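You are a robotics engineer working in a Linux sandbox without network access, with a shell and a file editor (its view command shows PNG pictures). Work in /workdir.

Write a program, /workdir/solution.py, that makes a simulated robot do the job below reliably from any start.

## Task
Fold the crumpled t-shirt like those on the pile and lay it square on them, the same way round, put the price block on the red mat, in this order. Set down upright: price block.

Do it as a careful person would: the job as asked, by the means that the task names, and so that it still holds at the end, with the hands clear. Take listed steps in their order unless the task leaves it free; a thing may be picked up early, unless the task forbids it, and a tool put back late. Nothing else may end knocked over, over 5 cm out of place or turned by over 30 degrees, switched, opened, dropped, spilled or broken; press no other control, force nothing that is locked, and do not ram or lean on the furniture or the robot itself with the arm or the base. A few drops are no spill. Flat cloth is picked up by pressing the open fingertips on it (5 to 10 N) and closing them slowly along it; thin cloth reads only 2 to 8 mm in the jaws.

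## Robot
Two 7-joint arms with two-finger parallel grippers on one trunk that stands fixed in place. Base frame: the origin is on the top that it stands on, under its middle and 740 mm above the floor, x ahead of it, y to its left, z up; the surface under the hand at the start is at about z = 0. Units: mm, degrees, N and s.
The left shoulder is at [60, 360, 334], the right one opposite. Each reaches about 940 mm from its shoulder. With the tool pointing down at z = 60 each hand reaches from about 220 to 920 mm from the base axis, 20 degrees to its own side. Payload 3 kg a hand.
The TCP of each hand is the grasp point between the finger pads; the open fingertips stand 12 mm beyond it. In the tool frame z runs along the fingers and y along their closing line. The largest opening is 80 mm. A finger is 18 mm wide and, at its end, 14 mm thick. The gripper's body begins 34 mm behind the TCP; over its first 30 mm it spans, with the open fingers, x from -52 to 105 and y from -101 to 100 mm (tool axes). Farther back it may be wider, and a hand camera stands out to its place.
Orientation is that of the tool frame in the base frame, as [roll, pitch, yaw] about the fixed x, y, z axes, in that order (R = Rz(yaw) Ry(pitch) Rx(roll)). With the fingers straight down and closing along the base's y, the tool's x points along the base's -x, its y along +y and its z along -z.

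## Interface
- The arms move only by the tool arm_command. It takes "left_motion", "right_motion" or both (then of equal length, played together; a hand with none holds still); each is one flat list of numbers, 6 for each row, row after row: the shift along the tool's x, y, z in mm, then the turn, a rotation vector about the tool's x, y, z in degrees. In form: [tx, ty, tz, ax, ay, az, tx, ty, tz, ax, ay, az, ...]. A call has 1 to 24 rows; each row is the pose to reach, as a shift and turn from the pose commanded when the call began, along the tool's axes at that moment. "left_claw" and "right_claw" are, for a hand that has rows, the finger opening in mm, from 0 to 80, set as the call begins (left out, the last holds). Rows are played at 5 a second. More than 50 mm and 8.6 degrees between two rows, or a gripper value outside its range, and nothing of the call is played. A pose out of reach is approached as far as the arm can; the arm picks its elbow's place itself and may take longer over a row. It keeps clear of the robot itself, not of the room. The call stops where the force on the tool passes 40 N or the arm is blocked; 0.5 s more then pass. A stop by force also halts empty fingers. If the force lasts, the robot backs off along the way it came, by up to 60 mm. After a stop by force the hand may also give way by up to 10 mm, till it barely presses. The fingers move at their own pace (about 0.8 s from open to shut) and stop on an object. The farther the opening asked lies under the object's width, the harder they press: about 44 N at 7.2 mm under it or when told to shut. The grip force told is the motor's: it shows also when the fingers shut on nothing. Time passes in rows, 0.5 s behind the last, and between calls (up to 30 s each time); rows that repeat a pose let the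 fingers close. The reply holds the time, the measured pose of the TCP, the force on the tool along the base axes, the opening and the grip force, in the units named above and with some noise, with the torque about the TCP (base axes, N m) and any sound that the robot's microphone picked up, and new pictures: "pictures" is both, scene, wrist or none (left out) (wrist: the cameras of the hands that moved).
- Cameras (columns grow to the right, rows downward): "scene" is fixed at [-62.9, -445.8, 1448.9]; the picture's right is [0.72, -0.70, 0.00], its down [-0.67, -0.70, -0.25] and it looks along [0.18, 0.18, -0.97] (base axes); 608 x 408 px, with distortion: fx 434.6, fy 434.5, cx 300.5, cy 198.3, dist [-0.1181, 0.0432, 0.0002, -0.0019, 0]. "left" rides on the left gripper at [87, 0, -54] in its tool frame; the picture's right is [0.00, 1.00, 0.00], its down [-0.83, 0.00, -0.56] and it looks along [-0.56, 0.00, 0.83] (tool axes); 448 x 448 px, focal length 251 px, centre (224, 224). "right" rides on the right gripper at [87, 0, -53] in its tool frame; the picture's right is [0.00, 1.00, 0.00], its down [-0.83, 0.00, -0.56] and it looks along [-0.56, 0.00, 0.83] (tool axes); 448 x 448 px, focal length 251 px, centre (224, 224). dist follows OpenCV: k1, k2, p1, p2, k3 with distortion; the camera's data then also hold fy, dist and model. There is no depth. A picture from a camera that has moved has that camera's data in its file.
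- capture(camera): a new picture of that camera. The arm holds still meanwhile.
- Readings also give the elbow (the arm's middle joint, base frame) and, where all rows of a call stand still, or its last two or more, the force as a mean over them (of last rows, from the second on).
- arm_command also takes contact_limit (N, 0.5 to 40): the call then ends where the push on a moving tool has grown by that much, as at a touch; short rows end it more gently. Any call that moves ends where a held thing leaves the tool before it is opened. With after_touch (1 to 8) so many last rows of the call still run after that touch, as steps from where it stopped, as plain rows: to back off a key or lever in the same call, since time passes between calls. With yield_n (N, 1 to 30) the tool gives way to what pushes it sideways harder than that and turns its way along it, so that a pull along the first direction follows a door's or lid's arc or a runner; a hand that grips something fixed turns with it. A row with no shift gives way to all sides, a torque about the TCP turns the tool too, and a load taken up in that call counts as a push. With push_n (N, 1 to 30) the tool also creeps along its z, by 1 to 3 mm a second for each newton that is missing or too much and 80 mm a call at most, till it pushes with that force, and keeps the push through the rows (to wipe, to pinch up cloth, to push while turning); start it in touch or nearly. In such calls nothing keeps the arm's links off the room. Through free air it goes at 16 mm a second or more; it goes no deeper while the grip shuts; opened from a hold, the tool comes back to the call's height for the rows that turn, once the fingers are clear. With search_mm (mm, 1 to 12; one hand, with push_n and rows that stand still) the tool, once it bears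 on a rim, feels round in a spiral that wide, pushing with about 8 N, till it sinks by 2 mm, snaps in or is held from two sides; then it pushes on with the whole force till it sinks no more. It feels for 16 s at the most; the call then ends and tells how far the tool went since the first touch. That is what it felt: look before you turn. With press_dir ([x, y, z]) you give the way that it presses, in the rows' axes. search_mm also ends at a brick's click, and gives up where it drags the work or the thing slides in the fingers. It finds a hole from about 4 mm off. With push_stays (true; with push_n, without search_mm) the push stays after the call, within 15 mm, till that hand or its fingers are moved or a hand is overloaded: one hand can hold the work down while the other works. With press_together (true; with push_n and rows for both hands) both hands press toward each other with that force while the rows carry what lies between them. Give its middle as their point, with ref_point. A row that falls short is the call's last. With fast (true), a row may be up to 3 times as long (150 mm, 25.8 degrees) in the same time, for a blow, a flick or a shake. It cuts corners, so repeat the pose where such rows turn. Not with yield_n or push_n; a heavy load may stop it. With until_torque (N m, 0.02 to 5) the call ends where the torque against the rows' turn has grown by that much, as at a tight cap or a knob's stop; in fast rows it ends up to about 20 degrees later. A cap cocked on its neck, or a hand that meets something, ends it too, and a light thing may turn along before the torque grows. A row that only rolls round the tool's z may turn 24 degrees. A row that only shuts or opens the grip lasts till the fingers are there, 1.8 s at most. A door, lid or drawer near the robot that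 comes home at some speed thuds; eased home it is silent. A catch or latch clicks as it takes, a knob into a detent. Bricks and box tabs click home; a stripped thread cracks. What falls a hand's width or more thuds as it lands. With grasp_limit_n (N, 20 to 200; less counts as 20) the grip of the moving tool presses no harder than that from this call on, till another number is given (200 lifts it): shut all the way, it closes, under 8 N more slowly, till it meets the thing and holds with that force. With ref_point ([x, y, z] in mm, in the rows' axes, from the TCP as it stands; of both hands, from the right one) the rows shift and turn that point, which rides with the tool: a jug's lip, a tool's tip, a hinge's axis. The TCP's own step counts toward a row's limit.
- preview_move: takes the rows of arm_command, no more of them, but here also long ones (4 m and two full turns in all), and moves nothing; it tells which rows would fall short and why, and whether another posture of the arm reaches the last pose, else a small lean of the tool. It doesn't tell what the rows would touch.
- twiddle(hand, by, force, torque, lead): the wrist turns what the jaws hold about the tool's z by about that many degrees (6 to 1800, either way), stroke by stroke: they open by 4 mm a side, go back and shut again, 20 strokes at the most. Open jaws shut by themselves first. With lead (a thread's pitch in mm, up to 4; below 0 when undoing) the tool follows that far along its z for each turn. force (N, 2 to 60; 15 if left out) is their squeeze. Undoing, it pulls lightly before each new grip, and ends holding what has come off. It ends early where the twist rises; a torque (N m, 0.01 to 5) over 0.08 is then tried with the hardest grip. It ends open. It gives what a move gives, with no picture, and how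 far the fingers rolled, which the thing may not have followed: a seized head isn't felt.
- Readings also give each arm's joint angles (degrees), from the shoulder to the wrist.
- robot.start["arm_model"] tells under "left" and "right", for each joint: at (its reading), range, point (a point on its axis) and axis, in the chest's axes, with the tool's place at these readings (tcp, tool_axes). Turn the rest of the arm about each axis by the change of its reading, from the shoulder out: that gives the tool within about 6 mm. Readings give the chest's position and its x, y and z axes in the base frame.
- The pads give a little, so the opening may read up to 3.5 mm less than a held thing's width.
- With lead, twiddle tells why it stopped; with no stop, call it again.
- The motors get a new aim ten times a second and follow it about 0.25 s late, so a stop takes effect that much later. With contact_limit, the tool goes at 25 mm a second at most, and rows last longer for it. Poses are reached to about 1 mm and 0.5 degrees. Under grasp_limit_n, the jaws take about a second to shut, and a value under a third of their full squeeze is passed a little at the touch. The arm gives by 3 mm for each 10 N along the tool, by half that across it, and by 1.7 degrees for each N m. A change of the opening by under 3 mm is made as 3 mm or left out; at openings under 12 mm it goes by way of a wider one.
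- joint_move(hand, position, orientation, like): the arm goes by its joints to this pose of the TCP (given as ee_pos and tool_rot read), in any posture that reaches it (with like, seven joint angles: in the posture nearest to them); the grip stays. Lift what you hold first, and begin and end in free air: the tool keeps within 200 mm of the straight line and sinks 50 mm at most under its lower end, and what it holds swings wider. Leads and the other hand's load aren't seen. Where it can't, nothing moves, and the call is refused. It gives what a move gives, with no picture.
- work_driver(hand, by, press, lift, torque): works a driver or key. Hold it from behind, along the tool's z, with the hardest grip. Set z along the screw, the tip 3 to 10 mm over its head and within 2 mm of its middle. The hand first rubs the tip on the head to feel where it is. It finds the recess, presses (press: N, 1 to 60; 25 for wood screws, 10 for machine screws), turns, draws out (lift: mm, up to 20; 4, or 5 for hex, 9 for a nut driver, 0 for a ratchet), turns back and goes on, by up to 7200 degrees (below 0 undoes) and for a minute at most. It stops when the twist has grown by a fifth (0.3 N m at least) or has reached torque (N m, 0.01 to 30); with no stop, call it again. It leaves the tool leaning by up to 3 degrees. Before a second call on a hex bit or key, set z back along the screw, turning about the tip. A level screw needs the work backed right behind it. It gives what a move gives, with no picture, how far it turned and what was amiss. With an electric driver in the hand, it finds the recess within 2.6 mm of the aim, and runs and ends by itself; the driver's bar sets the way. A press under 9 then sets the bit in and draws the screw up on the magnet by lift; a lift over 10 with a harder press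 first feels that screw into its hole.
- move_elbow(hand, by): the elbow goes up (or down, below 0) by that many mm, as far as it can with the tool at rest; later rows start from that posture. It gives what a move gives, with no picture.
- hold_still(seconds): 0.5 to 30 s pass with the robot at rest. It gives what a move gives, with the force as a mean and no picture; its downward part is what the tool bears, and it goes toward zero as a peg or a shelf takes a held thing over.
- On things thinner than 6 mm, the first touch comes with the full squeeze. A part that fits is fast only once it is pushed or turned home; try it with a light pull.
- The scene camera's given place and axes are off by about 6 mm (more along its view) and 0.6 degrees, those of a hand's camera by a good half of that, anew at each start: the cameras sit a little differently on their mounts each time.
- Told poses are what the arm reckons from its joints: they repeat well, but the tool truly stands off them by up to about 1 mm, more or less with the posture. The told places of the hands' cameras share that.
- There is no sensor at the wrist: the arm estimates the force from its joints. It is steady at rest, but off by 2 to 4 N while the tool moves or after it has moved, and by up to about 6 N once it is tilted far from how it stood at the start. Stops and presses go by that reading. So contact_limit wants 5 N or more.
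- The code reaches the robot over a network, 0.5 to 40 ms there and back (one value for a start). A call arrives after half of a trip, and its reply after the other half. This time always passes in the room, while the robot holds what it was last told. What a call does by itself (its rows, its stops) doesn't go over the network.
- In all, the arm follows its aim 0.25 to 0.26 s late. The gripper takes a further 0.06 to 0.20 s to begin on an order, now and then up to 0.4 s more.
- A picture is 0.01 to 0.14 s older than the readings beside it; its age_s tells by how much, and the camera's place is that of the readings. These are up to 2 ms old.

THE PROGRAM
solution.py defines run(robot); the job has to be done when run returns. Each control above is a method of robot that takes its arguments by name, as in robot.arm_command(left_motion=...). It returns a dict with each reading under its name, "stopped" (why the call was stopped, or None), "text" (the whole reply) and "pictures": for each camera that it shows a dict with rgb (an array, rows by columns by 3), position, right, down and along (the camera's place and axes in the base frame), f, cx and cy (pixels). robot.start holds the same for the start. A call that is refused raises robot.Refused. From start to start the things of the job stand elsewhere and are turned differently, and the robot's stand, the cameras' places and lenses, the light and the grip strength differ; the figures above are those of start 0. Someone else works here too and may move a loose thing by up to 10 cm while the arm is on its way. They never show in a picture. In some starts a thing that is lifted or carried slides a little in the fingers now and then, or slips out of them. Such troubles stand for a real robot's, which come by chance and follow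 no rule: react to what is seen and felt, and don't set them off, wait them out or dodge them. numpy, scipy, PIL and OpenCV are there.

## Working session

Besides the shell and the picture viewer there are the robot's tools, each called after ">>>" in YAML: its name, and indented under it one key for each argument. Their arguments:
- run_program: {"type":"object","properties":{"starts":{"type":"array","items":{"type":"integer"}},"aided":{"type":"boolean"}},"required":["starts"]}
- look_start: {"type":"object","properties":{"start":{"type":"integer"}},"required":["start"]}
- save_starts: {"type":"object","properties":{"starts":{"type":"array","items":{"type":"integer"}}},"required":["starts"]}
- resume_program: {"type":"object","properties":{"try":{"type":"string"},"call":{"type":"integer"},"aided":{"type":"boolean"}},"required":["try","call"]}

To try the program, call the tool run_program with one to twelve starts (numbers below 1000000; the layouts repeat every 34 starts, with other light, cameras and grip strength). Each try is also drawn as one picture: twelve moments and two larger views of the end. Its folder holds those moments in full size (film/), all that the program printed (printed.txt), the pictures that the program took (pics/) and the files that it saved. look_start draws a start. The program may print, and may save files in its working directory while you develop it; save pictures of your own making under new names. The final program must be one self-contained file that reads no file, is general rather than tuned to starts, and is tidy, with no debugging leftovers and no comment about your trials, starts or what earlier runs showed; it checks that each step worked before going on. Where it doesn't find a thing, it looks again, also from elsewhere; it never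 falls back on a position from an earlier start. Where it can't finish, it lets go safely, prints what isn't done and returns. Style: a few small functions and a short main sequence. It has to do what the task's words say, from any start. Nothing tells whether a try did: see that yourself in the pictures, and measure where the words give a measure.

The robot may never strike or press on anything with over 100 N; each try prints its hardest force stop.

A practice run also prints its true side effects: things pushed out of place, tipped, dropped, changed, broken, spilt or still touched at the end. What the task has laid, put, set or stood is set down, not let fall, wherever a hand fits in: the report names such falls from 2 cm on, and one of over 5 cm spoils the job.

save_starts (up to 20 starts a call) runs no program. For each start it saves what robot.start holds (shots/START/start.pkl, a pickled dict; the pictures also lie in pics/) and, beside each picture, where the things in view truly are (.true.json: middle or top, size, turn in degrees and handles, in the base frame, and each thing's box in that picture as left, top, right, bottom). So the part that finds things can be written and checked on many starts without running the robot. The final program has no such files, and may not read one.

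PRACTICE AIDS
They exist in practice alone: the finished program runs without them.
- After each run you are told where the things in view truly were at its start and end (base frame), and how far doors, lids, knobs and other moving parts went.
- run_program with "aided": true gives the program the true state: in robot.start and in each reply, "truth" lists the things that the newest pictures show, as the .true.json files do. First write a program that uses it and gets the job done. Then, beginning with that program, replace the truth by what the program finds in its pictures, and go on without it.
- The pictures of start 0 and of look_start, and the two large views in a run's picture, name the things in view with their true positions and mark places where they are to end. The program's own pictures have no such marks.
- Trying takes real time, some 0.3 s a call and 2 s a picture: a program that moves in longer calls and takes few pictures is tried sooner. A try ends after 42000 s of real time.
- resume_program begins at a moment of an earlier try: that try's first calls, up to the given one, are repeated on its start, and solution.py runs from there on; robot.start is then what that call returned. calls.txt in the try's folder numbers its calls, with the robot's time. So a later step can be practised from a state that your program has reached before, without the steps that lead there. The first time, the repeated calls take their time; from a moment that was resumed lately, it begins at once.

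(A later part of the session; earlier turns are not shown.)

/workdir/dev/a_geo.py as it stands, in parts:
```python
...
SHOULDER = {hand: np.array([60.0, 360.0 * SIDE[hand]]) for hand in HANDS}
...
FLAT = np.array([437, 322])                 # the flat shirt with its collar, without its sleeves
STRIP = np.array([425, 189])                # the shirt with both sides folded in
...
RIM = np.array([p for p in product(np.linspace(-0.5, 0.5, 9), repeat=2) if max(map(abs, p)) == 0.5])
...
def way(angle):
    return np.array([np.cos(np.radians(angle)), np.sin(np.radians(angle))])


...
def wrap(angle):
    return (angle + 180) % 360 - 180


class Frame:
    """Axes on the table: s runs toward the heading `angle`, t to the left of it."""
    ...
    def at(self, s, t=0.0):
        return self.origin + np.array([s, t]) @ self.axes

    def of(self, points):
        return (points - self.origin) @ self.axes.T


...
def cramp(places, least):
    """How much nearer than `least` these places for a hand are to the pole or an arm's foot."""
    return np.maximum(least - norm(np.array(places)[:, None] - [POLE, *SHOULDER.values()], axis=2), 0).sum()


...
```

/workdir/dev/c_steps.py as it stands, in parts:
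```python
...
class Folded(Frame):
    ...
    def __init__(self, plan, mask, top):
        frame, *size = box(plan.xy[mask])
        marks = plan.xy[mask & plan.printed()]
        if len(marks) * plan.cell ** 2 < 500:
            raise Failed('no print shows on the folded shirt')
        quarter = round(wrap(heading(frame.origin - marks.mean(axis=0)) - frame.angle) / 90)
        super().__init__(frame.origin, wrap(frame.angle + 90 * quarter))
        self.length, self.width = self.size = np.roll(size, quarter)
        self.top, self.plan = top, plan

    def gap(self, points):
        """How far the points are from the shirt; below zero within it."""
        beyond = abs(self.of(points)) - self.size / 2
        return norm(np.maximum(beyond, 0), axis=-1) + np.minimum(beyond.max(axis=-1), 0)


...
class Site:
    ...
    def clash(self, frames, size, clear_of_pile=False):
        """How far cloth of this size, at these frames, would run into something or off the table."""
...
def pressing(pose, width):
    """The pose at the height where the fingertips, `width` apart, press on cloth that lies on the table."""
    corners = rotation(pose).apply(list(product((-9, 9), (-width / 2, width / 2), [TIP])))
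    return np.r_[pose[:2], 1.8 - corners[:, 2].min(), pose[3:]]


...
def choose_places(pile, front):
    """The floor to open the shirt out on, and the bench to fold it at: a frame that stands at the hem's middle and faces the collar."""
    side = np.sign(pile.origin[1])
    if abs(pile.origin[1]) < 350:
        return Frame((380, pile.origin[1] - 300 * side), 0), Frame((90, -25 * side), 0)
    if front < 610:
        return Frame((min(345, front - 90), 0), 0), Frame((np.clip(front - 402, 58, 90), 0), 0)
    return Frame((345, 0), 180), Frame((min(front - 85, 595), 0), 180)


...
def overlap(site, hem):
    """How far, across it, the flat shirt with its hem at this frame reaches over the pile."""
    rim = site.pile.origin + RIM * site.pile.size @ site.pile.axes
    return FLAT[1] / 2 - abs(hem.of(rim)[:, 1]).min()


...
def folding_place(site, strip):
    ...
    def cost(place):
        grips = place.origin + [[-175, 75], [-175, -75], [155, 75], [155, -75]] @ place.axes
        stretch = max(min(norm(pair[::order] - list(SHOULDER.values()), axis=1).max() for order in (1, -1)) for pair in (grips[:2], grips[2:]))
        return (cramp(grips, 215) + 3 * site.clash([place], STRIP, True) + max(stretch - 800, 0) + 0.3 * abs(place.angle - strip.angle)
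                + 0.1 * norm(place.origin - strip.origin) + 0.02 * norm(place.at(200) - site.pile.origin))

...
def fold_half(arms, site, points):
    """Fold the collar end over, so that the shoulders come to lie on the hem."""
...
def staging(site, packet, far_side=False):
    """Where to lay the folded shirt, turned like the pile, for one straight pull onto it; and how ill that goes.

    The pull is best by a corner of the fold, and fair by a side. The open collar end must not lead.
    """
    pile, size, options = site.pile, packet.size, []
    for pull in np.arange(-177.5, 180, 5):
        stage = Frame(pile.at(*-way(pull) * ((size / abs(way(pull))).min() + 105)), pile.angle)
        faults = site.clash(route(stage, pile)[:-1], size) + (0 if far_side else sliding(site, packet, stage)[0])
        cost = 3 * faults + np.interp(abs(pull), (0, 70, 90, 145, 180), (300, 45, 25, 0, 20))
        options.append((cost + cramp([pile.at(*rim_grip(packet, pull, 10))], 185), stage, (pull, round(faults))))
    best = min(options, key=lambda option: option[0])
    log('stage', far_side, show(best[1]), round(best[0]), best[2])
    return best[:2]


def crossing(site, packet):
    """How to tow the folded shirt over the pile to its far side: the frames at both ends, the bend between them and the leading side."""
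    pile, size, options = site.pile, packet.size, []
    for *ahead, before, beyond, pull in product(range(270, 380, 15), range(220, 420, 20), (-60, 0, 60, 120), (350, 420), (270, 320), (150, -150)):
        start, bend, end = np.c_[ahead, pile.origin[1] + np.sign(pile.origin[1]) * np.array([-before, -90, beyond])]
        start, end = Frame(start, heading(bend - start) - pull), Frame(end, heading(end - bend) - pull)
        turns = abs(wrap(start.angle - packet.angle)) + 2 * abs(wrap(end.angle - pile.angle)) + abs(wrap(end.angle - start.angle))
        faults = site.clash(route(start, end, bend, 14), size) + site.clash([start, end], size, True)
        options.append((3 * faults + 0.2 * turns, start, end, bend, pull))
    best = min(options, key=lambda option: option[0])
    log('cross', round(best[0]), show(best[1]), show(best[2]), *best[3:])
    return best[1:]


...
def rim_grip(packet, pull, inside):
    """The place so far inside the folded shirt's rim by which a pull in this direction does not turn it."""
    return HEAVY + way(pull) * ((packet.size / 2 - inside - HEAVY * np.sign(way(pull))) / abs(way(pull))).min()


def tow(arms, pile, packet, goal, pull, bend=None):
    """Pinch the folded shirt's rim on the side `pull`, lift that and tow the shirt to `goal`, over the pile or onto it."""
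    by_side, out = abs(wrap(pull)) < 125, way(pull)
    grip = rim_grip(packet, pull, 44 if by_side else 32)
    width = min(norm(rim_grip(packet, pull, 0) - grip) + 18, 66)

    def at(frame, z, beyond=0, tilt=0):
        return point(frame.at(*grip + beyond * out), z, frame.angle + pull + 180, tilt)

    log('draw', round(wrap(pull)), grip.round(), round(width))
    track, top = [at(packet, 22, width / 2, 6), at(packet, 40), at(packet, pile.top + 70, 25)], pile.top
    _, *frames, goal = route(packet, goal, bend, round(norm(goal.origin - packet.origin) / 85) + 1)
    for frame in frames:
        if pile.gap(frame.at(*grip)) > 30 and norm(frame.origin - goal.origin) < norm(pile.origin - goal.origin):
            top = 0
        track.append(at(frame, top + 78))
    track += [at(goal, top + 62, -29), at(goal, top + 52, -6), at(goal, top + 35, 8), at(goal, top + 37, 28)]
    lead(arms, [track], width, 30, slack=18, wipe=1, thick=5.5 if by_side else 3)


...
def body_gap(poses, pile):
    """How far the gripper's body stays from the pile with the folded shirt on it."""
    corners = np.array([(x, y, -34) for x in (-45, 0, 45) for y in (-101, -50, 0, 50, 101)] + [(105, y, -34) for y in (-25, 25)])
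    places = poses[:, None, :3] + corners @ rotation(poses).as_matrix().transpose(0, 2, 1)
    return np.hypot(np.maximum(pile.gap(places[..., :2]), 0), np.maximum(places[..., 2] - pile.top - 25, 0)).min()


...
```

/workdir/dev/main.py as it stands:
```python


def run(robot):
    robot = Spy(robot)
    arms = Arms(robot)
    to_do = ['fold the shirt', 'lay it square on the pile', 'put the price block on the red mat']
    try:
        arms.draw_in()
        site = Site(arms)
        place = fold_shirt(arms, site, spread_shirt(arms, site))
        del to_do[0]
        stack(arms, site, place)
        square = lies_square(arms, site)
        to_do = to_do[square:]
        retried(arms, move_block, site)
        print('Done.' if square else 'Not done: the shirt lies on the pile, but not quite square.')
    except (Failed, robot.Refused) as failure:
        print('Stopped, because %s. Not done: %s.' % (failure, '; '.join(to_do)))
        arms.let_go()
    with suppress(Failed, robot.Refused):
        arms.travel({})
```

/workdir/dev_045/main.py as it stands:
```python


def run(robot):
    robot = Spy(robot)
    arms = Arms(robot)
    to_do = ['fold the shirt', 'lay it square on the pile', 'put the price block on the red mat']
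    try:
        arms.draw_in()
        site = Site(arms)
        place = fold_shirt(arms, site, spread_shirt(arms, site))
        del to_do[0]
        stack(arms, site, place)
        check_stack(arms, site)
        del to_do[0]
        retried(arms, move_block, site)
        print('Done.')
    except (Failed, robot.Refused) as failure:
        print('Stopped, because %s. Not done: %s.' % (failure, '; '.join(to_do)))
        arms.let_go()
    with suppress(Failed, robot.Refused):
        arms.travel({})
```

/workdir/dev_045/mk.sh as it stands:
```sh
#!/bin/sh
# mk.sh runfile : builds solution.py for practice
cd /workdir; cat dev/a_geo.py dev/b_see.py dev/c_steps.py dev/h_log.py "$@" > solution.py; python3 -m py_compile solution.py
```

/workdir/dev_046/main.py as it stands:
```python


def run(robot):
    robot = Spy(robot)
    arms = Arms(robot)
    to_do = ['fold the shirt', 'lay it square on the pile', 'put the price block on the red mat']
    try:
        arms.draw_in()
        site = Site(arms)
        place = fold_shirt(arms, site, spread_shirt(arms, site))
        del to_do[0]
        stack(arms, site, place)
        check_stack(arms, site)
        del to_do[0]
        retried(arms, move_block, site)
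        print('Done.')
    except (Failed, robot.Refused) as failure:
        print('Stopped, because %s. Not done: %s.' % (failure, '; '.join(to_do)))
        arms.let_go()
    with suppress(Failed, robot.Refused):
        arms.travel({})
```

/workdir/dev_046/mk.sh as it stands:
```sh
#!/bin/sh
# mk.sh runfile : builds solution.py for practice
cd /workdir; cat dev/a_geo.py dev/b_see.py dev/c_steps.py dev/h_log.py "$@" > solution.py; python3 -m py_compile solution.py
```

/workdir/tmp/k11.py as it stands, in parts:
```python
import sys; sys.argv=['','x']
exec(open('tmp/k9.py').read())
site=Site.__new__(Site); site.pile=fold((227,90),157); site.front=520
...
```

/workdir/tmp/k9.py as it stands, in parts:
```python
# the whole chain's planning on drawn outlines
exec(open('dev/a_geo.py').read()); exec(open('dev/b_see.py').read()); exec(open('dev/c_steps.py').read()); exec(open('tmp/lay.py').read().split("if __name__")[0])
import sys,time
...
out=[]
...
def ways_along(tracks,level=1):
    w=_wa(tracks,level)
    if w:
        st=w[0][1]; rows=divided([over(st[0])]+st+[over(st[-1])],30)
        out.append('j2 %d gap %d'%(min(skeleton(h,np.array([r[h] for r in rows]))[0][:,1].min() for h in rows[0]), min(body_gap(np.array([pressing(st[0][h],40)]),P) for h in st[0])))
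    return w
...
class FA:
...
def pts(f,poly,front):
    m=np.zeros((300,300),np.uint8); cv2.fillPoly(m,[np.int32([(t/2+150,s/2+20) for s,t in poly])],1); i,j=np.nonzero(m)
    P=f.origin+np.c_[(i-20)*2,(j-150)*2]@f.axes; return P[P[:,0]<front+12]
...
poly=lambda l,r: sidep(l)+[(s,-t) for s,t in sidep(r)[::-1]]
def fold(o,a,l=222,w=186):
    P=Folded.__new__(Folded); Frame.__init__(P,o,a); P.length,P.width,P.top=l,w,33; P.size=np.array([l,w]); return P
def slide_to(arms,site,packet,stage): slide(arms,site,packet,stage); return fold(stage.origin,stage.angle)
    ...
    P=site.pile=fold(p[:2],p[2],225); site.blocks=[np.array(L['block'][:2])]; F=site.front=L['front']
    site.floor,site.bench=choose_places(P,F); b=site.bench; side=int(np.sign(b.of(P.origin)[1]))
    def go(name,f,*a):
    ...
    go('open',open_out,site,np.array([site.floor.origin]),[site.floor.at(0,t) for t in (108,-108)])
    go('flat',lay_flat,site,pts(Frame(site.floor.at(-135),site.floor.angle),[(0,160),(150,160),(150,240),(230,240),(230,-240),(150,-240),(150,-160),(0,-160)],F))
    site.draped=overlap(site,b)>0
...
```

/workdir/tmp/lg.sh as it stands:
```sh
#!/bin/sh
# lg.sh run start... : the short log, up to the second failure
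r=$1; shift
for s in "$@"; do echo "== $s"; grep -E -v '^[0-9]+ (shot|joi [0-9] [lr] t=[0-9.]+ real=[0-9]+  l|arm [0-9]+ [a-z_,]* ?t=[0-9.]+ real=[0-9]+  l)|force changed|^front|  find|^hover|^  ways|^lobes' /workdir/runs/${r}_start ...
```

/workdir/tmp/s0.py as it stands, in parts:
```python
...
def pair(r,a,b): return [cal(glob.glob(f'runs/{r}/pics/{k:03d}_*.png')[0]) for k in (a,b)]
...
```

```bash
cd /workdir && python3 - <<'EOF'
def sub(path, old, new):
    s=open(path).read(); assert s.count(old)==1, (path, old[:60], s.count(old)); open(path,'w').write(s.replace(old,new))
A,C,M='dev/a_geo.py','dev/c_steps.py','dev/main.py'
sub(C,"""        return Frame((380, pile.origin[1] - 300 * side), 0), Frame((90, -25 * side), 0)
""","""        return Frame((400, side * ((side * pile.rim[:, 1]).min() - 190)), 0), Frame((90, -25 * side), 0)
""")
sub(C,"""    rim = site.pile.origin + RIM * site.pile.size @ site.pile.axes
    return FLAT[1] / 2 - abs(hem.of(rim)[:, 1]).min()
""","""    return FLAT[1] / 2 - abs(hem.of(site.pile.rim)[:, 1]).min()
""")
sub(C,"        self.top, self.plan = top, plan\n","        self.top, self.plan, self.rim = top, plan, self.origin + RIM * self.size @ self.axes\n")
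sub(C,"""        grips = place.origin + [[-175, 75], [-175, -75], [155, 75], [155, -75]] @ place.axes
        stretch = max(min(norm(pair[::order] - list(SHOULDER.values()), axis=1).max() for order in (1, -1)) for pair in (grips[:2], grips[2:]))
        return (cramp(grips, 215) + 3 * site.clash([place], STRIP, True) + max(stretch - 800, 0) + 0.3 * abs(place.angle - strip.angle)
""","""        grips = place.origin + [[[-175, 75], [-175, -75]], [[180, 75], [180, -75]]] @ place.axes
        stretch = min((norm(grips[:, ::order] - list(SHOULDER.values()), axis=2) - [[850], [765]]).max() for order in (1, -1))
        return (cramp(grips.reshape(4, 2), 215) + 3 * site.clash([place], STRIP, True) + max(stretch, 0) + 0.3 * abs(place.angle - strip.angle)
""")
s=open('tmp/k9.py').read().replace("site.floor.at(-135)","site.floor.at(-105)").replace("P.size=np.array([l,w]); return P","P.size=np.array([l,w]); P.rim=P.origin+RIM*P.size@P.axes; return P")
s=s.replace("min(body_gap(np.array([pressing(st[0][h],40)]),P) for h in st[0])","min(body_gap(np.array([pressing(st[0][h],40)]),LOW) for h in st[0])").replace("    site.floor,site.bench=choose","    LOW=fold(p[:2],p[2],229,189); LOW.top=17\n    site.floor,site.bench=choose")
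open('tmp/k9.py','w').write(s)
EOF
python3 tmp/k9.py ofslh 9 10 12 23 25 2>&1 | sed -E 's/grip [-0-9 ]*\| *//g; s/strip [^|]*\| *//g' | cut -c1-250
```

```text
9 open e/w 31 6 | j2 -54 gap 31
9 flat e/w 92 31 row 5/57 [('r:j4', 30), ('l:j1', 0), ('l:j3', 0)] [[308, -85, 45, -90, 0, 0], [308, -373, 45, 90, -3, 18]] | j2 -32 gap 6
9 side1  e/w 40 3 | j2 3 gap 81
9 line e/w 85 26 row 11/14 [('arms.h-', 22), ('arms.h2', 13), ('l:j1', 0)] [[236, -210, 70, -270, 4, 6], [455, -235, 70, 90, -4, -7]] | j2 4 gap 22 | e/w 33 1 | j2 4 gap 2
9 side2  e/w 38 2 | j2 1 gap 0
9 line place [318, -190] 0 129 [378, -265] 78 38 | e/w 58 14 | j2 7 gap 109 | e/w 104 33 row 3/22 [('r:j4', 31), ('arms.h2', 9), ('l:table.cam', 4)] [[192, -190, 20, 0, -18, 0], [442, -190, 20, -180, -20, 0]] | j2 -7 gap 63
9 half e/w 114 37 row 30/31 [('l:j4', 31), ('l:Rfoot.f1', 19), ('l:j2', 0)] [[261, -525, 142, -12, -2, -51], [434, -482, 142, 168, -26, -17]] | j2 1 gap 0
10 open e/w 36 9 | j2 -55 gap 19
10 flat e/w 91 25 row 50/54 [('l:j4', 18), ('r:j4', 14), ('arms.h2', 7)] [[124, 128, 94, -90, 1, 20], [116, -171, 52, 90, -16, -27]] | j2 -30 gap 6
10 side1  e/w 40 3 | j2 3 gap 126
10 line e/w 84 12 | j2 13 gap 34 | e/w 33 1 | j2 5 gap 11
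10 side2  e/w 34 2 | j2 3 gap 1
10 line place [318, -177] 0 127 [348, -227] 90 36 | e/w 67 10 | j2 8 gap 116 | e/w 101 30 row 3/22 [('r:j4', 28), ('arms.h2', 8), ('l:table.cam', 4)] [[192, -177, 20, 0, -17, 0], [442, -177, 20, -180, -20, 0]] | j2 -7 gap 110
10 half e/w 81 11 | j2 1 gap 0
12 open e/w 36 11 | j2 -56 gap 5
12 flat e/w 87 25 row 49/53 [('l:j4', 18), ('r:j4', 14), ('arms.h2', 7)] [[124, 128, 94, -90, 1, 20], [116, -171, 52, 90, -16, -27]] | j2 -29 gap 6
12 side1  e/w 40 3 | j2 3 gap 147
12 line e/w 80 8 | j2 13 gap 60 | e/w 32 1 | j2 6 gap 27
12 side2  e/w 33 2 | j2 3 gap 2
12 line place [318, -151] 0 119 [378, -201] 84 37 | e/w 59 9 | j2 10 gap 148 | e/w 89 23 | j2 -6 gap 102
12 half e/w 71 5 | j2 1 gap 0
23 open e/w 35 9 | j2 -55 gap 32
23 flat e/w 91 25 row 50/54 [('l:j4', 18), ('r:j4', 14), ('arms.h2', 7)] [[124, 128, 94, -90, 1, 20], [116, -171, 52, 90, -16, -27]] | j2 -30 gap 6
23 side1  e/w 40 3 | j2 3 gap 125
23 line e/w 79 13 | j2 11 gap 44 | e/w 33 1 | j2 5 gap 10
23 side2  e/w 35 2 | j2 2 gap 0
23 line place [318, -182] 0 129 [378, -107] 72 36 | e/w 53 9 | j2 8 gap 154 | e/w 98 31 row 3/22 [('r:j4', 29), ('arms.h2', 8), ('l:table.cam', 4)] [[192, -182, 20, 0, -17, 0], [442, -182, 20, -180, -20, 0]] | j2 -7 gap 102
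23 half e/w 62 3 | j2 0 gap 0
25 open e/w 36 10 | j2 -56 gap 57
25 flat e/w 89 25 row 50/54 [('l:j4', 18), ('r:j4', 14), ('arms.h2', 7)] [[124, 128, 94, -90, 1, 20], [116, -171, 52, 90, -16, -27]] | j2 -30 gap 6
25 side1  e/w 40 3 | j2 3 gap 108
25 line e/w 83 10 | j2 14 gap 48 | e/w 32 1 | j2 5 gap 7
25 side2  e/w 34 2 | j2 4 gap 1
25 line place [318, -167] 0 125 [362, -92] 66 35 | e/w 53 9 | j2 10 gap 108 | e/w 79 41 row 17/22 [('arms.f3', 36), ('arms.f2', 20), ('l:j1', 0)] [[312, -206, 20, -114, 5, 12], [413, 22, 20, 246, -6, -13]] | j2 9 gap 100
25 half e/w 61 3 | j2 -5 gap 0
```

```bash
cd /workdir && cat > tmp/k10.py <<'EOF'
import sys; args=sys.argv[1:]; sys.argv=['x','-','9']
exec(open('tmp/k9.py').read())
for a in args:
    x,y,ang=map(float,a.split(',')); st=Frame((x,y),ang); site.bench=Frame(st.at(-212),ang); out.clear()
    fold_half(FA(),site,pts(site.bench,poly(0,0),F)); print(a, round(site.clash([st],STRIP,True)), ' | '.join(out[2:])[:230])
EOF
python3 tmp/k10.py 327,-150,0 320,-165,-12 310,-185,-24 310,-210,-33 318,-160,-18; python3 tmp/k9.py l 7 21 27 0 20 | cut -c1-150
```

```text
327,-150,0 2 e/w 98 24  | j2 -20 gap 102
320,-165,-12 11 e/w 101 25 row 22/31 [('r:j4', 23), ('arms.h1', 8), ('l:j6', 5)] [[173, -51, 34, -102, -4, -22], [139, -209, 34, 78, -21, -24]] | j2 -21 gap 127
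310,-185,-24 6 e/w 103 25 row 21/31 [('r:j4', 23), ('arms.h1', 8), ('l:j3', 0)] [[196, -46, 56, -114, -12, -27], [130, -194, 56, 66, -18, -25]] | j2 -23 gap 163
310,-210,-33 4 e/w 105 25  | j2 -24 gap 195
318,-160,-18 20 e/w 96 22  | j2 -21 gap 138
7 line place [282, 0] 0 192 [282, 0] 78 32 | e/w 99 28 row 4/23 [('arms.h-', 26), ('l:j7', 8), ('r:table.cam', 1)] [[192, 0, 20, -270, 0, -16], [406, 
21 line place [302, 0] 0 148 [302, 0] 72 30 | e/w 70 12 | j2 -5 gap 414 | e/w 33 3 | j2 -7 gap 393
27 line place [270, 0] 0 346 [270, 0] 78 33 | e/w 120 46 row 9/23 [('arms.h-', 39), ('l:j6', 14), ('arms.h2', 14)] [[214, -37, 20, -242, 10, -18], [38
0 line place [382, 0] 180 10 [382, 0] 180 10
20 line place [270, 0] 0 483 [270, 0] 84 34 | e/w 159 78 row 9/23 [('arms.h-', 58), ('l:j6', 32), ('arms.cam', 21)] [[215, -40, 20, -240, 13, -22], [3
```

```bash
cd /workdir && python3 - <<'EOF'
def sub(path, old, new):
    s=open(path).read(); assert s.count(old)==1, (path, old[:60], s.count(old)); open(path,'w').write(s.replace(old,new))
A,C,M='dev/a_geo.py','dev/c_steps.py','dev/main.py'
sub(C,"""        return (cramp(grips.reshape(4, 2), 215) + 3 * site.clash([place], STRIP, True) + max(stretch, 0) + 0.3 * abs(place.angle - strip.angle)
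                + 0.1 * norm(place.origin - strip.origin) + 0.02 * norm(place.at(200) - site.pile.origin))
""","""        return (cramp(grips.reshape(4, 2), 215) + 3 * (site.clash([place], STRIP, True) + max(stretch, 0))
                + 3 * max(135 - site.pile.gap(grips[1]).min(), 0) + 0.3 * abs(place.angle - strip.angle)
                + 0.1 * norm(place.origin - strip.origin) + 0.02 * norm(place.at(200) - site.pile.origin))
""")
EOF
python3 tmp/k9.py lht 9 10 12 23 25 2>&1 | sed -E 's/grip [-0-9 ]*\| *//g; s/strip [^|]*\| *//g; s/stage True[^|]*\|//; s/ row [^|]*//g' | cut -c1-250
```

```text
9 line e/w 85 26| j2 4 gap 22 | e/w 33 1 | j2 4 gap 2
9 line place [318, -190] 0 129 [302, -215] -36 64 | e/w 55 20 | j2 -5 gap 79 | e/w 28 1 | j2 -5 gap 67
9 half e/w 106 25| j2 -25 gap 201
9 tow stage False [127, -184] 158 28 ((-87.5), 0) |  e/w 26 15 | j2 11 gap 45 | e/w 37 23 | j2 12 gap 30 | landing [0 0] [3. 0.] | draw -87 [ 8. -49.] 62 | e/w 31 5 | j2 -19 gap 10
10 line e/w 84 12 | j2 13 gap 34 | e/w 33 1 | j2 5 gap 11
10 line place [318, -177] 0 127 [318, -202] -36 48 | e/w 57 19 | j2 -3 gap 119 | e/w 27 1 | j2 -3 gap 104
10 half e/w 99 22 | j2 -24 gap 207
10 tow stage False [167, -149] 170 22 ((-97.5), 0) |  e/w 11 0 | j2 11 gap 77 | e/w 10 0 | j2 11 gap 62 | landing [0 0] [ 3. -0.] | draw -98 [ 3. -49.] 62 | e/w 28 13 | j2 -6 gap 6
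12 line e/w 80 8 | j2 13 gap 60 | e/w 32 1 | j2 6 gap 27
12 line place [318, -151] 0 119 [318, -201] -36 48 | e/w 62 21 | j2 -3 gap 117 | e/w 26 0 | j2 -3 gap 96
12 half e/w 98 22 | j2 -24 gap 216
12 tow stage False [174, -128] 173 19 ((-102.5), 0) |  e/w 10 0 | j2 11 gap 94 | e/w 11 0 | j2 11 gap 82 | landing [0 0] [ 3. -1.] | draw -102 [ -1. -49.] 63 | e/w 21 8 | j2 -4 gap 3
23 line e/w 79 13 | j2 11 gap 44 | e/w 33 1 | j2 5 gap 10
23 line place [318, -182] 0 129 [318, -207] -36 50 | e/w 56 21 | j2 -3 gap 116 | e/w 27 1 | j2 -3 gap 106
23 half e/w 98 22 | j2 -24 gap 246
23 tow stage False [152, -146] 160 37 ((-82.5), 1) |  e/w 21 9 | j2 11 gap 69 | e/w 14 1 | j2 12 gap 58 | landing [0 0] [3. 0.] | draw -82 [ 11. -49.] 62 | e/w 28 13 | j2 -6 gap 6
25 line e/w 83 10 | j2 14 gap 48 | e/w 32 1 | j2 5 gap 7
25 line place [318, -167] 0 125 [348, -167] -78 37 | e/w 63 23 | j2 -7 gap 108 | e/w 35 8 | j2 -8 gap 101
25 half e/w 85 22 | j2 3 gap 329
25 tow stage False [203, -152] -170 29 ((-97.5), 1) |  e/w 10 0 | j2 13 gap 30 | e/w 10 0 | j2 15 gap 35 | landing [0 0] [ 3. -0.] | draw -98 [ 3. -49.] 62 | e/w 27 8 | j2 -5 gap 9
```

```bash
cd /workdir && python3 tmp/k9.py ofsht 2 27 0 31 2>&1 | sed -E 's/grip [-0-9 ]*\| *//g; s/strip [^|]*\| *//g; s/ row [^|]*//g; s/ gap [0-9]{3,}//g' | cut -c1-420; sh dev/mk.sh dev/main.py
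```

```text
2 open e/w 53 11 | j2 -54
2 flat e/w 97 33| j2 -27
2 side1  e/w 53 4 | j2 4
2 side2  e/w 52 6 | j2 3
2 half e/w 87 21 | j2 -13
2 tow stage False [213, 831] 167 208 ((72.5), 43) | stage True [-115, 883] 167 62 ((132.5), 0) | cross 37 [345, 222] 258 [120, 892] 259 [260. 482.] -150 | e/w 11 3 | j2 -3 | e/w 7 0 | j2 -1 | draw -150 [-73. -61.] 62 | e/w 45 8 | j2 -9 gap 88 | e/w 11 0 | j2 19 | e/w 10 0 | j2 18 | landing [-2 -6] [-2. -2.] | draw 132 [-63. 61.] 61 | e/w 64 22 | j2 -11 gap 4
27 open e/w 56 12 | j2 -55
27 flat e/w 103 35| j2 -29
27 side1  grip 46.0 137 86 |  e/w 57 7 | j2 3
27 side2  grip 46.0 -139 -86 |  e/w 57 7 | j2 3
27 half e/w 88 21 | j2 -14
27 tow stage False [296, 385] -169 83 ((-67.5), 10) | stage True [-160, 853] -169 6 ((132.5), 0) | cross 29 [315, 290] 256 [120, 910] 258 [240. 550.] -150 | e/w 16 5 | j2 -4 | e/w 8 0 | j2 -2 | draw -150 [-73. -61.] 62 | e/w 47 8 | j2 -8 gap 57 | e/w 58 34| j2 20 gap 69 | e/w 42 12 | j2 18 gap 49 | landing [0 0] [-2. -2.] | draw 132 [-63. 61.] 61 | e/w 27 5 | j2 -19 gap 5
0 open e/w 57 17 | j2 -28
0 flat e/w 37 6 | j2 -53
0 side1  e/w 27 1 | j2 2
0 side2  e/w 27 1 | j2 2
0 half e/w 62 25 | j2 -8
0 tow stage False [526, -223] 3 6 ((-132.5), 0) | stage True [526, -223] 3 6 ((-132.5), 0) | e/w 11 0 | j2 9 | e/w 11 0 | j2 10 | landing [0 0] [ 2. -2.] | draw -132 [-35. -61.] 61 | e/w 24 4 | j2 -19 gap 8
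31 open e/w 53 11 | j2 -54
31 flat e/w 97 34| j2 -27
31 side1  e/w 53 6 | j2 4
31 side2  e/w 53 6 | j2 3
31 half e/w 87 21 | j2 -13
31 tow stage False [362, 388] -167 228 ((-47.5), 34) | stage True [-136, 829] -167 24 ((117.5), 0) | cross 30 [345, 240] 262 [60, 910] 264 [240. 500.] -150 | e/w 12 3 | j2 -3 | e/w 7 0 | j2 -1 | draw -150 [-73. -61.] 62 | e/w 47 9 | j2 -8 gap 90 | e/w 27 11 | j2 17 | e/w 29 7 | j2 16 gap 95 | landing [ 0 -2] [-3. -1.] | draw 118 [-26. 49.] 66 | e/w 44 9 | j2 -15 gap 0
```

```bash
cd /workdir && python3 - <<'EOF'
def sub(path, old, new):
    s=open(path).read(); assert s.count(old)==1, (path, old[:60], s.count(old)); open(path,'w').write(s.replace(old,new))
A,C,M='dev/a_geo.py','dev/c_steps.py','dev/main.py'
sub(C,"np.interp(abs(pull), (0, 70, 90, 145, 180), (300, 45, 25, 0, 20))","np.interp(pull, (-180, -152, -120, -90, -70, 0, 70, 90, 110, 139, 180), (20, 0, 25, 25, 45, 300, 45, 25, 25, 0, 20))")
sub(C,"by_side, out = abs(wrap(pull)) < 125, way(pull)","by_side, out = rim_grip(packet, pull, 32)[0] > -45, way(pull)")
sub(C,"(270, 320), (150, -150))","(270, 320), (139, -152))")
EOF
python3 tmp/k9.py t 0 1 3 4 6 8 13 5 32 33 21 7 17 24 28 31 20 2>&1 | sed -E 's/e\/w [^|]*\|?//g; s/j2 [^|]*\|?//g; s/landing[^|]*//; s/  */ /g' | cut -c1-220; sh dev/mk.sh dev/main.py
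```

```text
0 tow stage False [526, -223] 3 15 ((-132.5), 0) | stage True [487, -763] 3 14 ((122.5), 0) | | draw -132 [-24. -49.] 66 | 
1 tow stage False [458, -191] 34 0 ((-152.5), 0) | stage True [458, -191] 34 0 ((-152.5), 0) | | draw -152 [-79. -60.] 54 | 
3 tow stage False [515, -280] -18 25 ((-112.5), 0) | stage True [499, -844] -18 1 ((137.5), 0) | | draw -112 [ -7. -49.] 66 | 
4 tow stage False [481, -344] 22 0 ((-152.5), 0) | stage True [481, -344] 22 0 ((-152.5), 0) | | draw -153 [-79. -60.] 54 | 
6 tow stage False [540, -269] 5 4 ((-147.5), 0) | stage True [540, -269] 5 4 ((-147.5), 0) | | draw -148 [-65. -61.] 66 | 
8 tow stage False [519, -296] 20 0 ((-152.5), 0) | stage True [519, -296] 20 0 ((-152.5), 0) | | draw -152 [-79. -60.] 54 | 
13 tow stage False [506, -227] 29 4 ((-147.5), 0) | stage True [506, -227] 29 4 ((-147.5), 0) | | draw -148 [-65. -61.] 66 | 
5 tow stage False [307, 349] -157 34 ((-82.5), 0) | stage True [-110, 785] -157 14 ((122.5), 0) | | draw -82 [ 11. -49.] 62 | 
32 tow stage False [283, 329] -158 25 ((-92.5), 0) | stage True [-106, 775] -158 10 ((127.5), 0) | | draw -92 [ 6. -49.] 62 | 
33 tow stage False [320, 281] -159 28 ((-87.5), 0) | stage True [-85, 725] -159 14 ((127.5), 1) | | draw -88 [ 8. -49.] 62 | 
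21 tow stage False [331, 327] -174 54 ((-67.5), 0) | stage True [-83, 833] -174 6 ((132.5), 0) | | draw -68 [ 21. -49.] 66 | 
7 tow stage False [-73, 885] 162 222 ((142.5), 74) | stage True [-73, 885] 162 2 ((142.5), 0) | cross 41 [375, 148] 264 [120, 838] 260 [240. 478.] -152 | draw -152 [-79. -61.] 54 | | draw 142 [-79. 51.] 58 | 
17 tow stage False [-77, 802] 148 203 ((172.5), 62) | stage True [-3, 899] 148 7 ((152.5), 0) | cross 49 [345, 243] 264 [60, 913] 266 [240. 503.] -152 | draw -152 [-79. -61.] 54 | | draw 152 [-79. 30.] 54 | 
24 tow stage False [-149, 800] 178 202 ((142.5), 67) | stage True [-123, 822] 178 1 ((137.5), 0) | cross 34 [345, 205] 260 [120, 875] 261 [260. 465.] -152 | draw -152 [-79. -61.] 54 | | draw 138 [-76. 61.] 65 | 
28 tow stage False [-68, 815] 156 218 ((157.5), 70) | stage True [-14, 903] 156 2 ((142.5), 0) | cross 43 [345, 215] 260 [120, 885] 261 [260. 475.] -152 | draw -152 [-79. -61.] 54 | | draw 142 [-79. 51.] 58 | 
31 tow stage False [362, 388] -167 228 ((-47.5), 34) | stage True [-136, 829] -167 30 ((117.5), 0) | cross 28 [330, 240] 261 [120, 860] 260 [240. 500.] -152 | draw -152 [-79. -61.] 54 | | draw 118 [-26. 49.] 66 | 
20 tow stage False [-246, 769] 172 253 ((152.5), 76) | stage True [-246, 769] 172 31 ((152.5), 2) | cross 169 [270, 213] 253 [120, 883] 256 [220. 473.] -152 | draw -152 [-79. -61.] 54 | | draw 152 [-79. 30.] 54 | 
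```

>>> run_program:
  starts: [77,78,93,70,75,89,95,99,68,74]
  aided: true

```text
start 77: the program ran to its end; ended at 183 s after 98 calls; force stops 0; side effects: none; picture: runs/049_start77/film.png
truly, at the start (base frame, mm): yellow t-shirt middle [288.0, -385.0, 28.0], its own corners (two of the hem, then the upper outer ends) [[343.0, -421.0, 2.0], [342.0, -329.0, 2.0], [321.0, -294.0, 1.0], [306.0, -477.0, 1.0]], the middle of its top edge [199.0, -336.0, 2.0], 21% lying open; price block middle [453.0, 296.0, 17.0], turned 5.0 degrees; red mat top [425.0, 125.0, 3.0], turned 90.0 degrees
truly, at the end (base frame, mm): yellow t-shirt middle [304.0, -28.0, 17.0], its own corners (two of the hem, then the upper outer ends) [[108.0, -172.0, 3.0], [105.0, 116.0, 43.0], [443.0, 140.0, 4.0], [365.0, -189.0, 1.0]], the middle of its top edge [495.0, -35.0, 2.0], 84% lying open; price block middle [453.0, 296.0, 17.0], turned 5.0 degrees; red mat top [425.0, 125.0, 3.0], turned 90.0 degrees
Stopped, because the step "lay flat" does not come out right. Not done: fold the shirt; lay it square on the pile; put the price block on the red mat.

start 78: the program ran to its end; ended at 141 s after 94 calls; force stops 0; side effects: none; picture: runs/049_start78/film.png
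truly, at the start (base frame, mm): yellow t-shirt middle [282.0, -309.0, 28.0], its own corners (two of the hem, then the upper outer ends) [[341.0, -338.0, 2.0], [328.0, -247.0, 2.0], [303.0, -215.0, 1.0], [310.0, -398.0, 1.0]], the middle of its top edge [188.0, -271.0, 2.0], 21% lying open; price block middle [416.0, 347.0, 17.0], turned -55.0 degrees; red mat top [425.0, 225.0, 3.0], turned 90.0 degrees; folded yellow t-shirt middle [250.0, 130.0, 31.0], turned 79.0 degrees; folded yellow t-shirt middle [240.0, 132.0, 10.0], turned 76.0 degrees
truly, at the end (base frame, mm): yellow t-shirt middle [354.0, -175.0, 22.0], its own corners (two of the hem, then the upper outer ends) [[411.0, -216.0, 2.0], [399.0, -116.0, 4.0], [407.0, -90.0, 1.0], [321.0, -317.0, 3.0]], the middle of its top edge [277.0, -94.0, 6.0], 22% lying open; price block middle [416.0, 347.0, 17.0], turned -55.0 degrees; red mat top [425.0, 225.0, 3.0], turned 90.0 degrees
Stopped, because the step "open out" does not come out right. Not done: fold the shirt; lay it square on the pile; put the price block on the red mat.

start 93: the program ran to its end; ended at 212 s after 111 calls; force stops 1, the hardest at 52 N; side effects: none; picture: runs/049_start93/film.png
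truly, at the start (base frame, mm): yellow t-shirt middle [299.0, -268.0, 28.0], its own corners (two of the hem, then the upper outer ends) [[362.0, -285.0, 2.0], [333.0, -198.0, 2.0], [302.0, -171.0, 1.0], [344.0, -350.0, 1.0]], the middle of its top edge [199.0, -248.0, 2.0], 20% lying open; price block middle [368.0, 365.0, 17.0], turned -135.0 degrees; red mat top [425.0, 225.0, 3.0], turned 90.0 degrees; folded yellow t-shirt middle [210.0, 140.0, 31.0], turned 102.0 degrees
truly, at the end (base frame, mm): yellow t-shirt middle [295.0, -5.0, 14.0], its own corners (two of the hem, then the upper outer ends) [[124.0, -116.0, 29.0], [100.0, 114.0, 40.0], [399.0, 122.0, 1.0], [379.0, -81.0, 17.0]], the middle of its top edge [490.0, -42.0, 2.0], 65% lying open; price block middle [368.0, 365.0, 17.0], turned -135.0 degrees; red mat top [425.0, 225.0, 3.0], turned 90.0 degrees
Stopped, because an arm did not get there: stopped in row 2 (left hand): the force on the tool passed its limit at 52 N (the readings are from after the stop); the commanded pose is now the measured one. Not done: fold the shirt; lay it square on the pile; put the price block on the red mat.

start 70: the program ran to its end; ended at 415 s after 217 calls; force stops 0; side effects: none; picture: runs/049_start70/film.png
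truly, at the start (base frame, mm): yellow t-shirt middle [143.0, 95.0, 28.0], its own corners (two of the hem, then the upper outer ends) [[208.0, 103.0, 2.0], [148.0, 172.0, 2.0], [109.0, 186.0, 1.0], [215.0, 36.0, 1.0]], the middle of its top edge [43.0, 75.0, 2.0], 21% lying open; price block middle [382.0, 768.0, 17.0], turned 27.0 degrees; red mat top [375.0, 575.0, 3.0], turned 90.0 degrees; folded yellow t-shirt middle [61.0, 572.0, 31.0], turned 77.0 degrees; folded yellow t-shirt middle [51.0, 573.0, 10.0], turned 74.0 degrees
truly, at the end (base frame, mm): yellow t-shirt middle [59.0, 561.0, 55.0], its own corners (two of the hem, then the upper outer ends) [[-32.0, 557.0, 51.0], [-22.0, 612.0, 50.0], [47.0, 681.0, 55.0], [86.0, 493.0, 57.0]], the middle of its top edge [-45.0, 545.0, 50.0], 27% lying open; price block middle [375.0, 575.0, 20.0], turned 90.0 degrees; red mat top [375.0, 575.0, 3.0], turned 90.0 degrees
Done.

start 75: the program ran to its end; ended at 379 s after 193 calls; force stops 0; side effects: none; picture: runs/049_start75/film.png
truly, at the start (base frame, mm): yellow t-shirt middle [161.0, 88.0, 28.0], its own corners (two of the hem, then the upper outer ends) [[226.0, 78.0, 2.0], [187.0, 161.0, 2.0], [154.0, 184.0, 1.0], [215.0, 12.0, 1.0]], the middle of its top edge [60.0, 97.0, 2.0], 20% lying open; price block middle [374.0, 684.0, 17.0], turned -89.0 degrees; red mat top [375.0, 575.0, 3.0], turned 90.0 degrees; folded yellow t-shirt middle [145.0, 568.0, 31.0], turned 72.0 degrees
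truly, at the end (base frame, mm): yellow t-shirt middle [142.0, 568.0, 54.0], its own corners (two of the hem, then the upper outer ends) [[30.0, 563.0, 52.0], [69.0, 634.0, 49.0], [142.0, 638.0, 57.0], [161.0, 469.0, 63.0]], the middle of its top edge [38.0, 572.0, 51.0], 28% lying open; price block middle [376.0, 572.0, 20.0], turned -90.0 degrees; red mat top [375.0, 575.0, 3.0], turned 90.0 degrees
Done.

start 89: the program ran to its end; ended at 347 s after 171 calls; force stops 0; side effects: none; picture: runs/049_start89/film.png
truly, at the start (base frame, mm): yellow t-shirt middle [286.0, -9.0, 28.0], its own corners (two of the hem, then the upper outer ends) [[351.0, -22.0, 2.0], [314.0, 63.0, 2.0], [282.0, 87.0, 1.0], [337.0, -87.0, 1.0]], the middle of its top edge [185.0, 2.0, 2.0], 20% lying open; price block middle [392.0, 667.0, 17.0], turned -30.0 degrees; red mat top [425.0, 525.0, 3.0], turned 90.0 degrees; folded yellow t-shirt middle [185.0, 596.0, 31.0], turned 96.0 degrees; folded yellow t-shirt middle [173.0, 588.0, 10.0], turned 93.0 degrees
truly, at the end (base frame, mm): yellow t-shirt middle [195.0, 580.0, 53.0], its own corners (two of the hem, then the upper outer ends) [[103.0, 543.0, 52.0], [104.0, 612.0, 49.0], [183.0, 652.0, 51.0], [239.0, 504.0, 37.0]], the middle of its top edge [87.0, 567.0, 43.0], 25% lying open; price block middle [421.0, 508.0, 20.0], turned -90.0 degrees; red mat top [425.0, 525.0, 3.0], turned 90.0 degrees
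Done.

start 95: the program ran to its end; ended at 79 s after 47 calls; force stops 0; side effects: shop shirt on the floor; picture: runs/049_start95/film.png
truly, at the start (base frame, mm): yellow t-shirt middle [168.0, 60.0, 28.0], its own corners (two of the hem, then the upper outer ends) [[224.0, 27.0, 2.0], [218.0, 119.0, 2.0], [195.0, 152.0, 1.0], [190.0, -31.0, 1.0]], the middle of its top edge [76.0, 104.0, 2.0], 21% lying open; price block middle [345.0, 818.0, 17.0], turned -127.0 degrees; red mat top [325.0, 575.0, 3.0], turned 90.0 degrees; folded yellow t-shirt middle [127.0, 640.0, 31.0], turned 101.0 degrees; folded yellow t-shirt middle [116.0, 628.0, 10.0], turned 99.0 degrees
truly, at the end (base frame, mm): yellow t-shirt middle [399.0, -14.0, -726.0], its own corners (two of the hem, then the upper outer ends) [[328.0, -171.0, -738.0], [368.0, 110.0, -736.0], [462.0, 201.0, -737.0], [378.0, -170.0, -723.0]], the middle of its top edge [440.0, -18.0, -734.0], 38% lying open; price block middle [345.0, 818.0, 17.0], turned -127.0 degrees; red mat top [325.0, 575.0, 3.0], turned 90.0 degrees
Stopped, because it is not where it was seen before. Not done: fold the shirt; lay it square on the pile; put the price block on the red mat.

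start 99: the program ran to its end; ended at 380 s after 193 calls; force stops 0; side effects: none; picture: runs/049_start99/film.png
truly, at the start (base frame, mm): yellow t-shirt middle [182.0, 112.0, 28.0], its own corners (two of the hem, then the upper outer ends) [[242.0, 85.0, 2.0], [226.0, 176.0, 2.0], [199.0, 207.0, 1.0], [215.0, 24.0, 1.0]], the middle of its top edge [86.0, 145.0, 2.0], 20% lying open; price block middle [352.0, 732.0, 17.0], turned -16.0 degrees; red mat top [375.0, 575.0, 3.0], turned 90.0 degrees; folded yellow t-shirt middle [68.0, 590.0, 31.0], turned 103.0 degrees; folded yellow t-shirt middle [58.0, 578.0, 10.0], turned 100.0 degrees
truly, at the end (base frame, mm): yellow t-shirt middle [61.0, 580.0, 55.0], its own corners (two of the hem, then the upper outer ends) [[-20.0, 514.0, 70.0], [-39.0, 600.0, 50.0], [23.0, 580.0, 56.0], [138.0, 539.0, 62.0]], the middle of its top edge [-18.0, 516.0, 72.0], 27% lying open; price block middle [375.0, 574.0, 20.0], turned -90.0 degrees; red mat top [375.0, 575.0, 3.0], turned 90.0 degrees
Done.

start 68: the program ran to its end; ended at 282 s after 152 calls; force stops 0; side effects: none; picture: runs/049_start68/film.png
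truly, at the start (base frame, mm): yellow t-shirt middle [201.0, -65.0, 28.0], its own corners (two of the hem, then the upper outer ends) [[136.0, -63.0, 2.0], [184.0, -141.0, 2.0], [220.0, -160.0, 1.0], [139.0, 4.0, 1.0]], the middle of its top edge [303.0, -62.0, 2.0], 20% lying open; price block middle [71.0, -716.0, 17.0], turned -60.0 degrees; red mat top [25.0, -575.0, 3.0], turned -90.0 degrees
truly, at the end (base frame, mm): yellow t-shirt middle [297.0, -493.0, 55.0], its own corners (two of the hem, then the upper outer ends) [[403.0, -464.0, 53.0], [374.0, -526.0, 52.0], [319.0, -587.0, 47.0], [252.0, -412.0, 55.0]], the middle of its top edge [405.0, -479.0, 50.0], 25% lying open; price block middle [23.0, -577.0, 20.0], turned -90.0 degrees; red mat top [25.0, -575.0, 3.0], turned -90.0 degrees
Done.

start 74: the program ran to its end; ended at 292 s after 154 calls; force stops 0; side effects: shop shirt is still touched; picture: runs/049_start74/film.png
truly, at the start (base frame, mm): yellow t-shirt middle [210.0, -62.0, 28.0], its own corners (two of the hem, then the upper outer ends) [[150.0, -35.0, 2.0], [165.0, -126.0, 2.0], [191.0, -157.0, 1.0], [179.0, 26.0, 1.0]], the middle of its top edge [305.0, -98.0, 2.0], 21% lying open; price block middle [93.0, -698.0, 17.0], turned -29.0 degrees; red mat top [25.0, -575.0, 3.0], turned -90.0 degrees; folded yellow t-shirt middle [248.0, -493.0, 31.0], turned -85.0 degrees; folded yellow t-shirt middle [253.0, -481.0, 10.0], turned -88.0 degrees
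truly, at the end (base frame, mm): yellow t-shirt middle [239.0, -487.0, 54.0], its own corners (two of the hem, then the upper outer ends) [[328.0, -431.0, 51.0], [328.0, -505.0, 53.0], [238.0, -586.0, 46.0], [284.0, -480.0, 46.0]], the middle of its top edge [348.0, -480.0, 46.0], 27% lying open; price block middle [24.0, -575.0, 20.0], turned -104.0 degrees; red mat top [25.0, -575.0, 3.0], turned -90.0 degrees
Done.
```

```bash
cd /workdir; python3 tmp/land.py 049 2>&1 | cut -c1-170; grep -h '^square' runs/049*/log.txt; python3 tmp/fin.py 049; N=1 W=150 sh tmp/lg.sh 049 77 78 93 | cut -c1-150
```

```text
049 68 pull -132 centre [9. 0.] turn  -5 grip err along/left [-5.  2.] | top s [-93. 107.] t [-82.  95.] o [8.6, 8.6] ['9']
049 70 pull  132 centre [10. 12.] turn   9 grip err along/left [ 1. -1.] | top s [-100.  117.] t [-91. 104.] o [6.7, 6.5] ['11']
049 74 pull -152 centre [ -0. -10.] turn   0 grip err along/left [ 5. 10.] | top s [-105.  101.] t [-88.  98.] o [6.0, 6.0] ['11']
049 75 pull  142 centre [ 7. 13.] turn   6 grip err along/left [ 1. -4.] | top s [-94. 110.] t [-98.  90.] o [5.0, 4.9] ['8']
049 89 pull  -74 centre [ 2. 16.] turn   0 grip err along/left [-15.   6.] | top s [-103.  101.] t [-84.  97.] o [6.2, 6.2] ['15']
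049 99 pull  116 centre [19.  8.] turn  14 grip err along/left [-3. -9.] | top s [-95. 120.] t [-95. 100.] o [8.8, 9.0] ['10']
square [-93. -82.] [107.  95.]
square [-100.  -90.] [118. 105.]
square [-105.  -87.] [101.  98.]
square [-94. -98.] [110.  89.]
square [-103.  -84.] [101.  97.]
square [-94. -95.] [120. 100.]
== 77
trueblock (453.0, 296.0, 95.0)
truepile (229.0, 92.0, 158.0)
folded [229. 90.] 157.1 226x185 top 32
site 519.0 [ 291. -390.] [ 90. -25.] 0.0 [[451.0, 296.0]] 
22 joint_move REFUSED left [ 318. -390. 130.] [ 71. 57. -0. 61. -0. 57. -13.] noway
23 joint_move REFUSED left [ 318. -390. 130.] [ 71. 57. -0. 61. -0. 57. -13.] noway
26 joint_move REFUSED left [ 318. -390. 130.] [ 71. 57. -0. 61. -0. 57. -13.] noway
29 joint_move REFUSED left [ 318. -390. 130.] [ 71. 57. -0. 61. -0. 57. -13.] noway
32 joint_move REFUSED left [ 318. -390. 130.] [ 71. 57. -0. 61. -0. 57. -13.] noway
33 joint_move REFUSED left [ 318. -390. 130.] [ 71. 57. -0. 61. -0. 57. -13.] noway
34 joint_move REFUSED left [ 318. -390. 130.] [ 71. 58. -0. 60. -0. 58. -193.] noway
35 joint_move REFUSED left [ 318. -390. 130.] [ 71. 58. -0. 60. -0. 58. -193.] noway
36 joint_move REFUSED left [ 318. -390. 130.] [ 71. 58. -0. 60. -0. 58. -193.] noway
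39 joint_move REFUSED left [ 318. -390. 130.] [ 71. 58. -0. 60. -0. 58. -193.] noway
42 joint_move REFUSED left [ 318. -390. 130.] [ 71. 58. -0. 60. -0. 58. -193.] noway
45 joint_move REFUSED left [ 318. -390. 130.] [ 71. 58. -0. 60. -0. 58. -193.] noway
hem [ 263. -211.] -4.0 315 0.955
flat [ 86. -29.] 3.5 320 0.946 427.0
NOT DONE lay_flat
== 78
trueblock (416.0, 347.0, 35.0)
truepile (250.0, 130.0, 169.0)
folded [250. 127.] 169.0 225x184 top 32
site 515.0 [ 284. -311.] [ 90. -25.] 0.0 [[412.0, 347.0]] 
23 joint_move REFUSED left [ 313. -302. 130.] [69. 41. -0. 88. -0. 51. -6.] noway
26 joint_move REFUSED left [ 313. -302. 130.] [69. 41. -0. 88. -0. 51. -6.] noway
29 joint_move REFUSED left [ 313. -302. 130.] [69. 41. -0. 88. -0. 51. -6.] noway
30 joint_move REFUSED left [ 313. -302. 130.] [69. 41. -0. 88. -0. 51. -6.] noway
31 joint_move REFUSED left [ 313. -302. 130.] [69. 41. -0. 88. -0. 51. -6.] noway
32 joint_move REFUSED left [ 313. -302. 130.] [69. 41. -0. 88. -0. 51. -6.] noway
33 joint_move REFUSED left [ 313. -302. 130.] [ 69. 45. -0. 81. -0. 60. -186.] noway
34 joint_move REFUSED left [ 313. -302. 130.] [ 69. 45. -0. 81. -0. 60. -186.] noway
35 joint_move REFUSED left [ 313. -302. 130.] [ 69. 45. -0. 81. -0. 60. -186.] noway
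38 joint_move REFUSED left [ 313. -302. 130.] [ 69. 45. -0. 81. -0. 60. -186.] noway
41 joint_move REFUSED left [ 313. -302. 130.] [ 69. 45. -0. 81. -0. 60. -186.] noway
44 joint_move REFUSED left [ 313. -302. 130.] [ 69. 45. -0. 81. -0. 60. -186.] noway
FAILED open_out the cuffs do not both show
hem [ 282. -203.] 12.0 256 0.863
NOT DONE open_out
== 93
trueblock (368.0, 365.0, -45.0)
truepile (210.0, 140.0, -168.0)
folded [209. 138.] -168.7 223x184 top 34
site 521.0 [ 303. -271.] [ 90. -25.] 0.0 [[368.0, 370.0]] 
22 joint_move REFUSED left [ 303. -268. 130.] [69. 36. -0. 98. -0. 46. 3.] noway
23 joint_move REFUSED left [ 303. -268. 130.] [69. 36. -0. 98. -0. 46. 3.] noway
26 joint_move REFUSED left [ 303. -268. 130.] [69. 36. -0. 98. -0. 46. 3.] noway
29 joint_move REFUSED left [ 303. -268. 130.] [69. 36. -0. 98. -0. 46. 3.] noway
32 joint_move REFUSED left [ 303. -268. 130.] [69. 36. -0. 98. -0. 46. 3.] noway
33 joint_move REFUSED left [ 303. -268. 130.] [69. 36. -0. 98. -0. 46. 3.] noway
34 joint_move REFUSED left [ 303. -268. 130.] [ 69. 38. -0. 92. -0. 56. -177.] noway
35 joint_move REFUSED left [ 303. -268. 130.] [ 69. 38. -0. 92. -0. 56. -177.] noway
36 joint_move REFUSED left [ 303. -268. 130.] [ 69. 38. -0. 92. -0. 56. -177.] noway
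39 joint_move REFUSED left [ 303. -268. 130.] [ 69. 38. -0. 92. -0. 56. -177.] noway
42 joint_move REFUSED left [ 303. -268. 130.] [ 69. 38. -0. 92. -0. 56. -177.] noway
45 joint_move REFUSED left [ 303. -268. 130.] [ 69. 38. -0. 92. -0. 56. -177.] noway
hem [ 265. -140.] -6.0 321 0.953
flat [ 86. -23.] -0.5 322 0.969 422.0
 grip 42 -129 -85
 grip 326 -164 -85
106 arm 6 push_n t=200.5 STOP row 2 (left hand): force passed its limit at 52 N (the readings are fr l(200 -70 15) F3 o79.9 j25,-3,143,-14 r(436 -70 1
```

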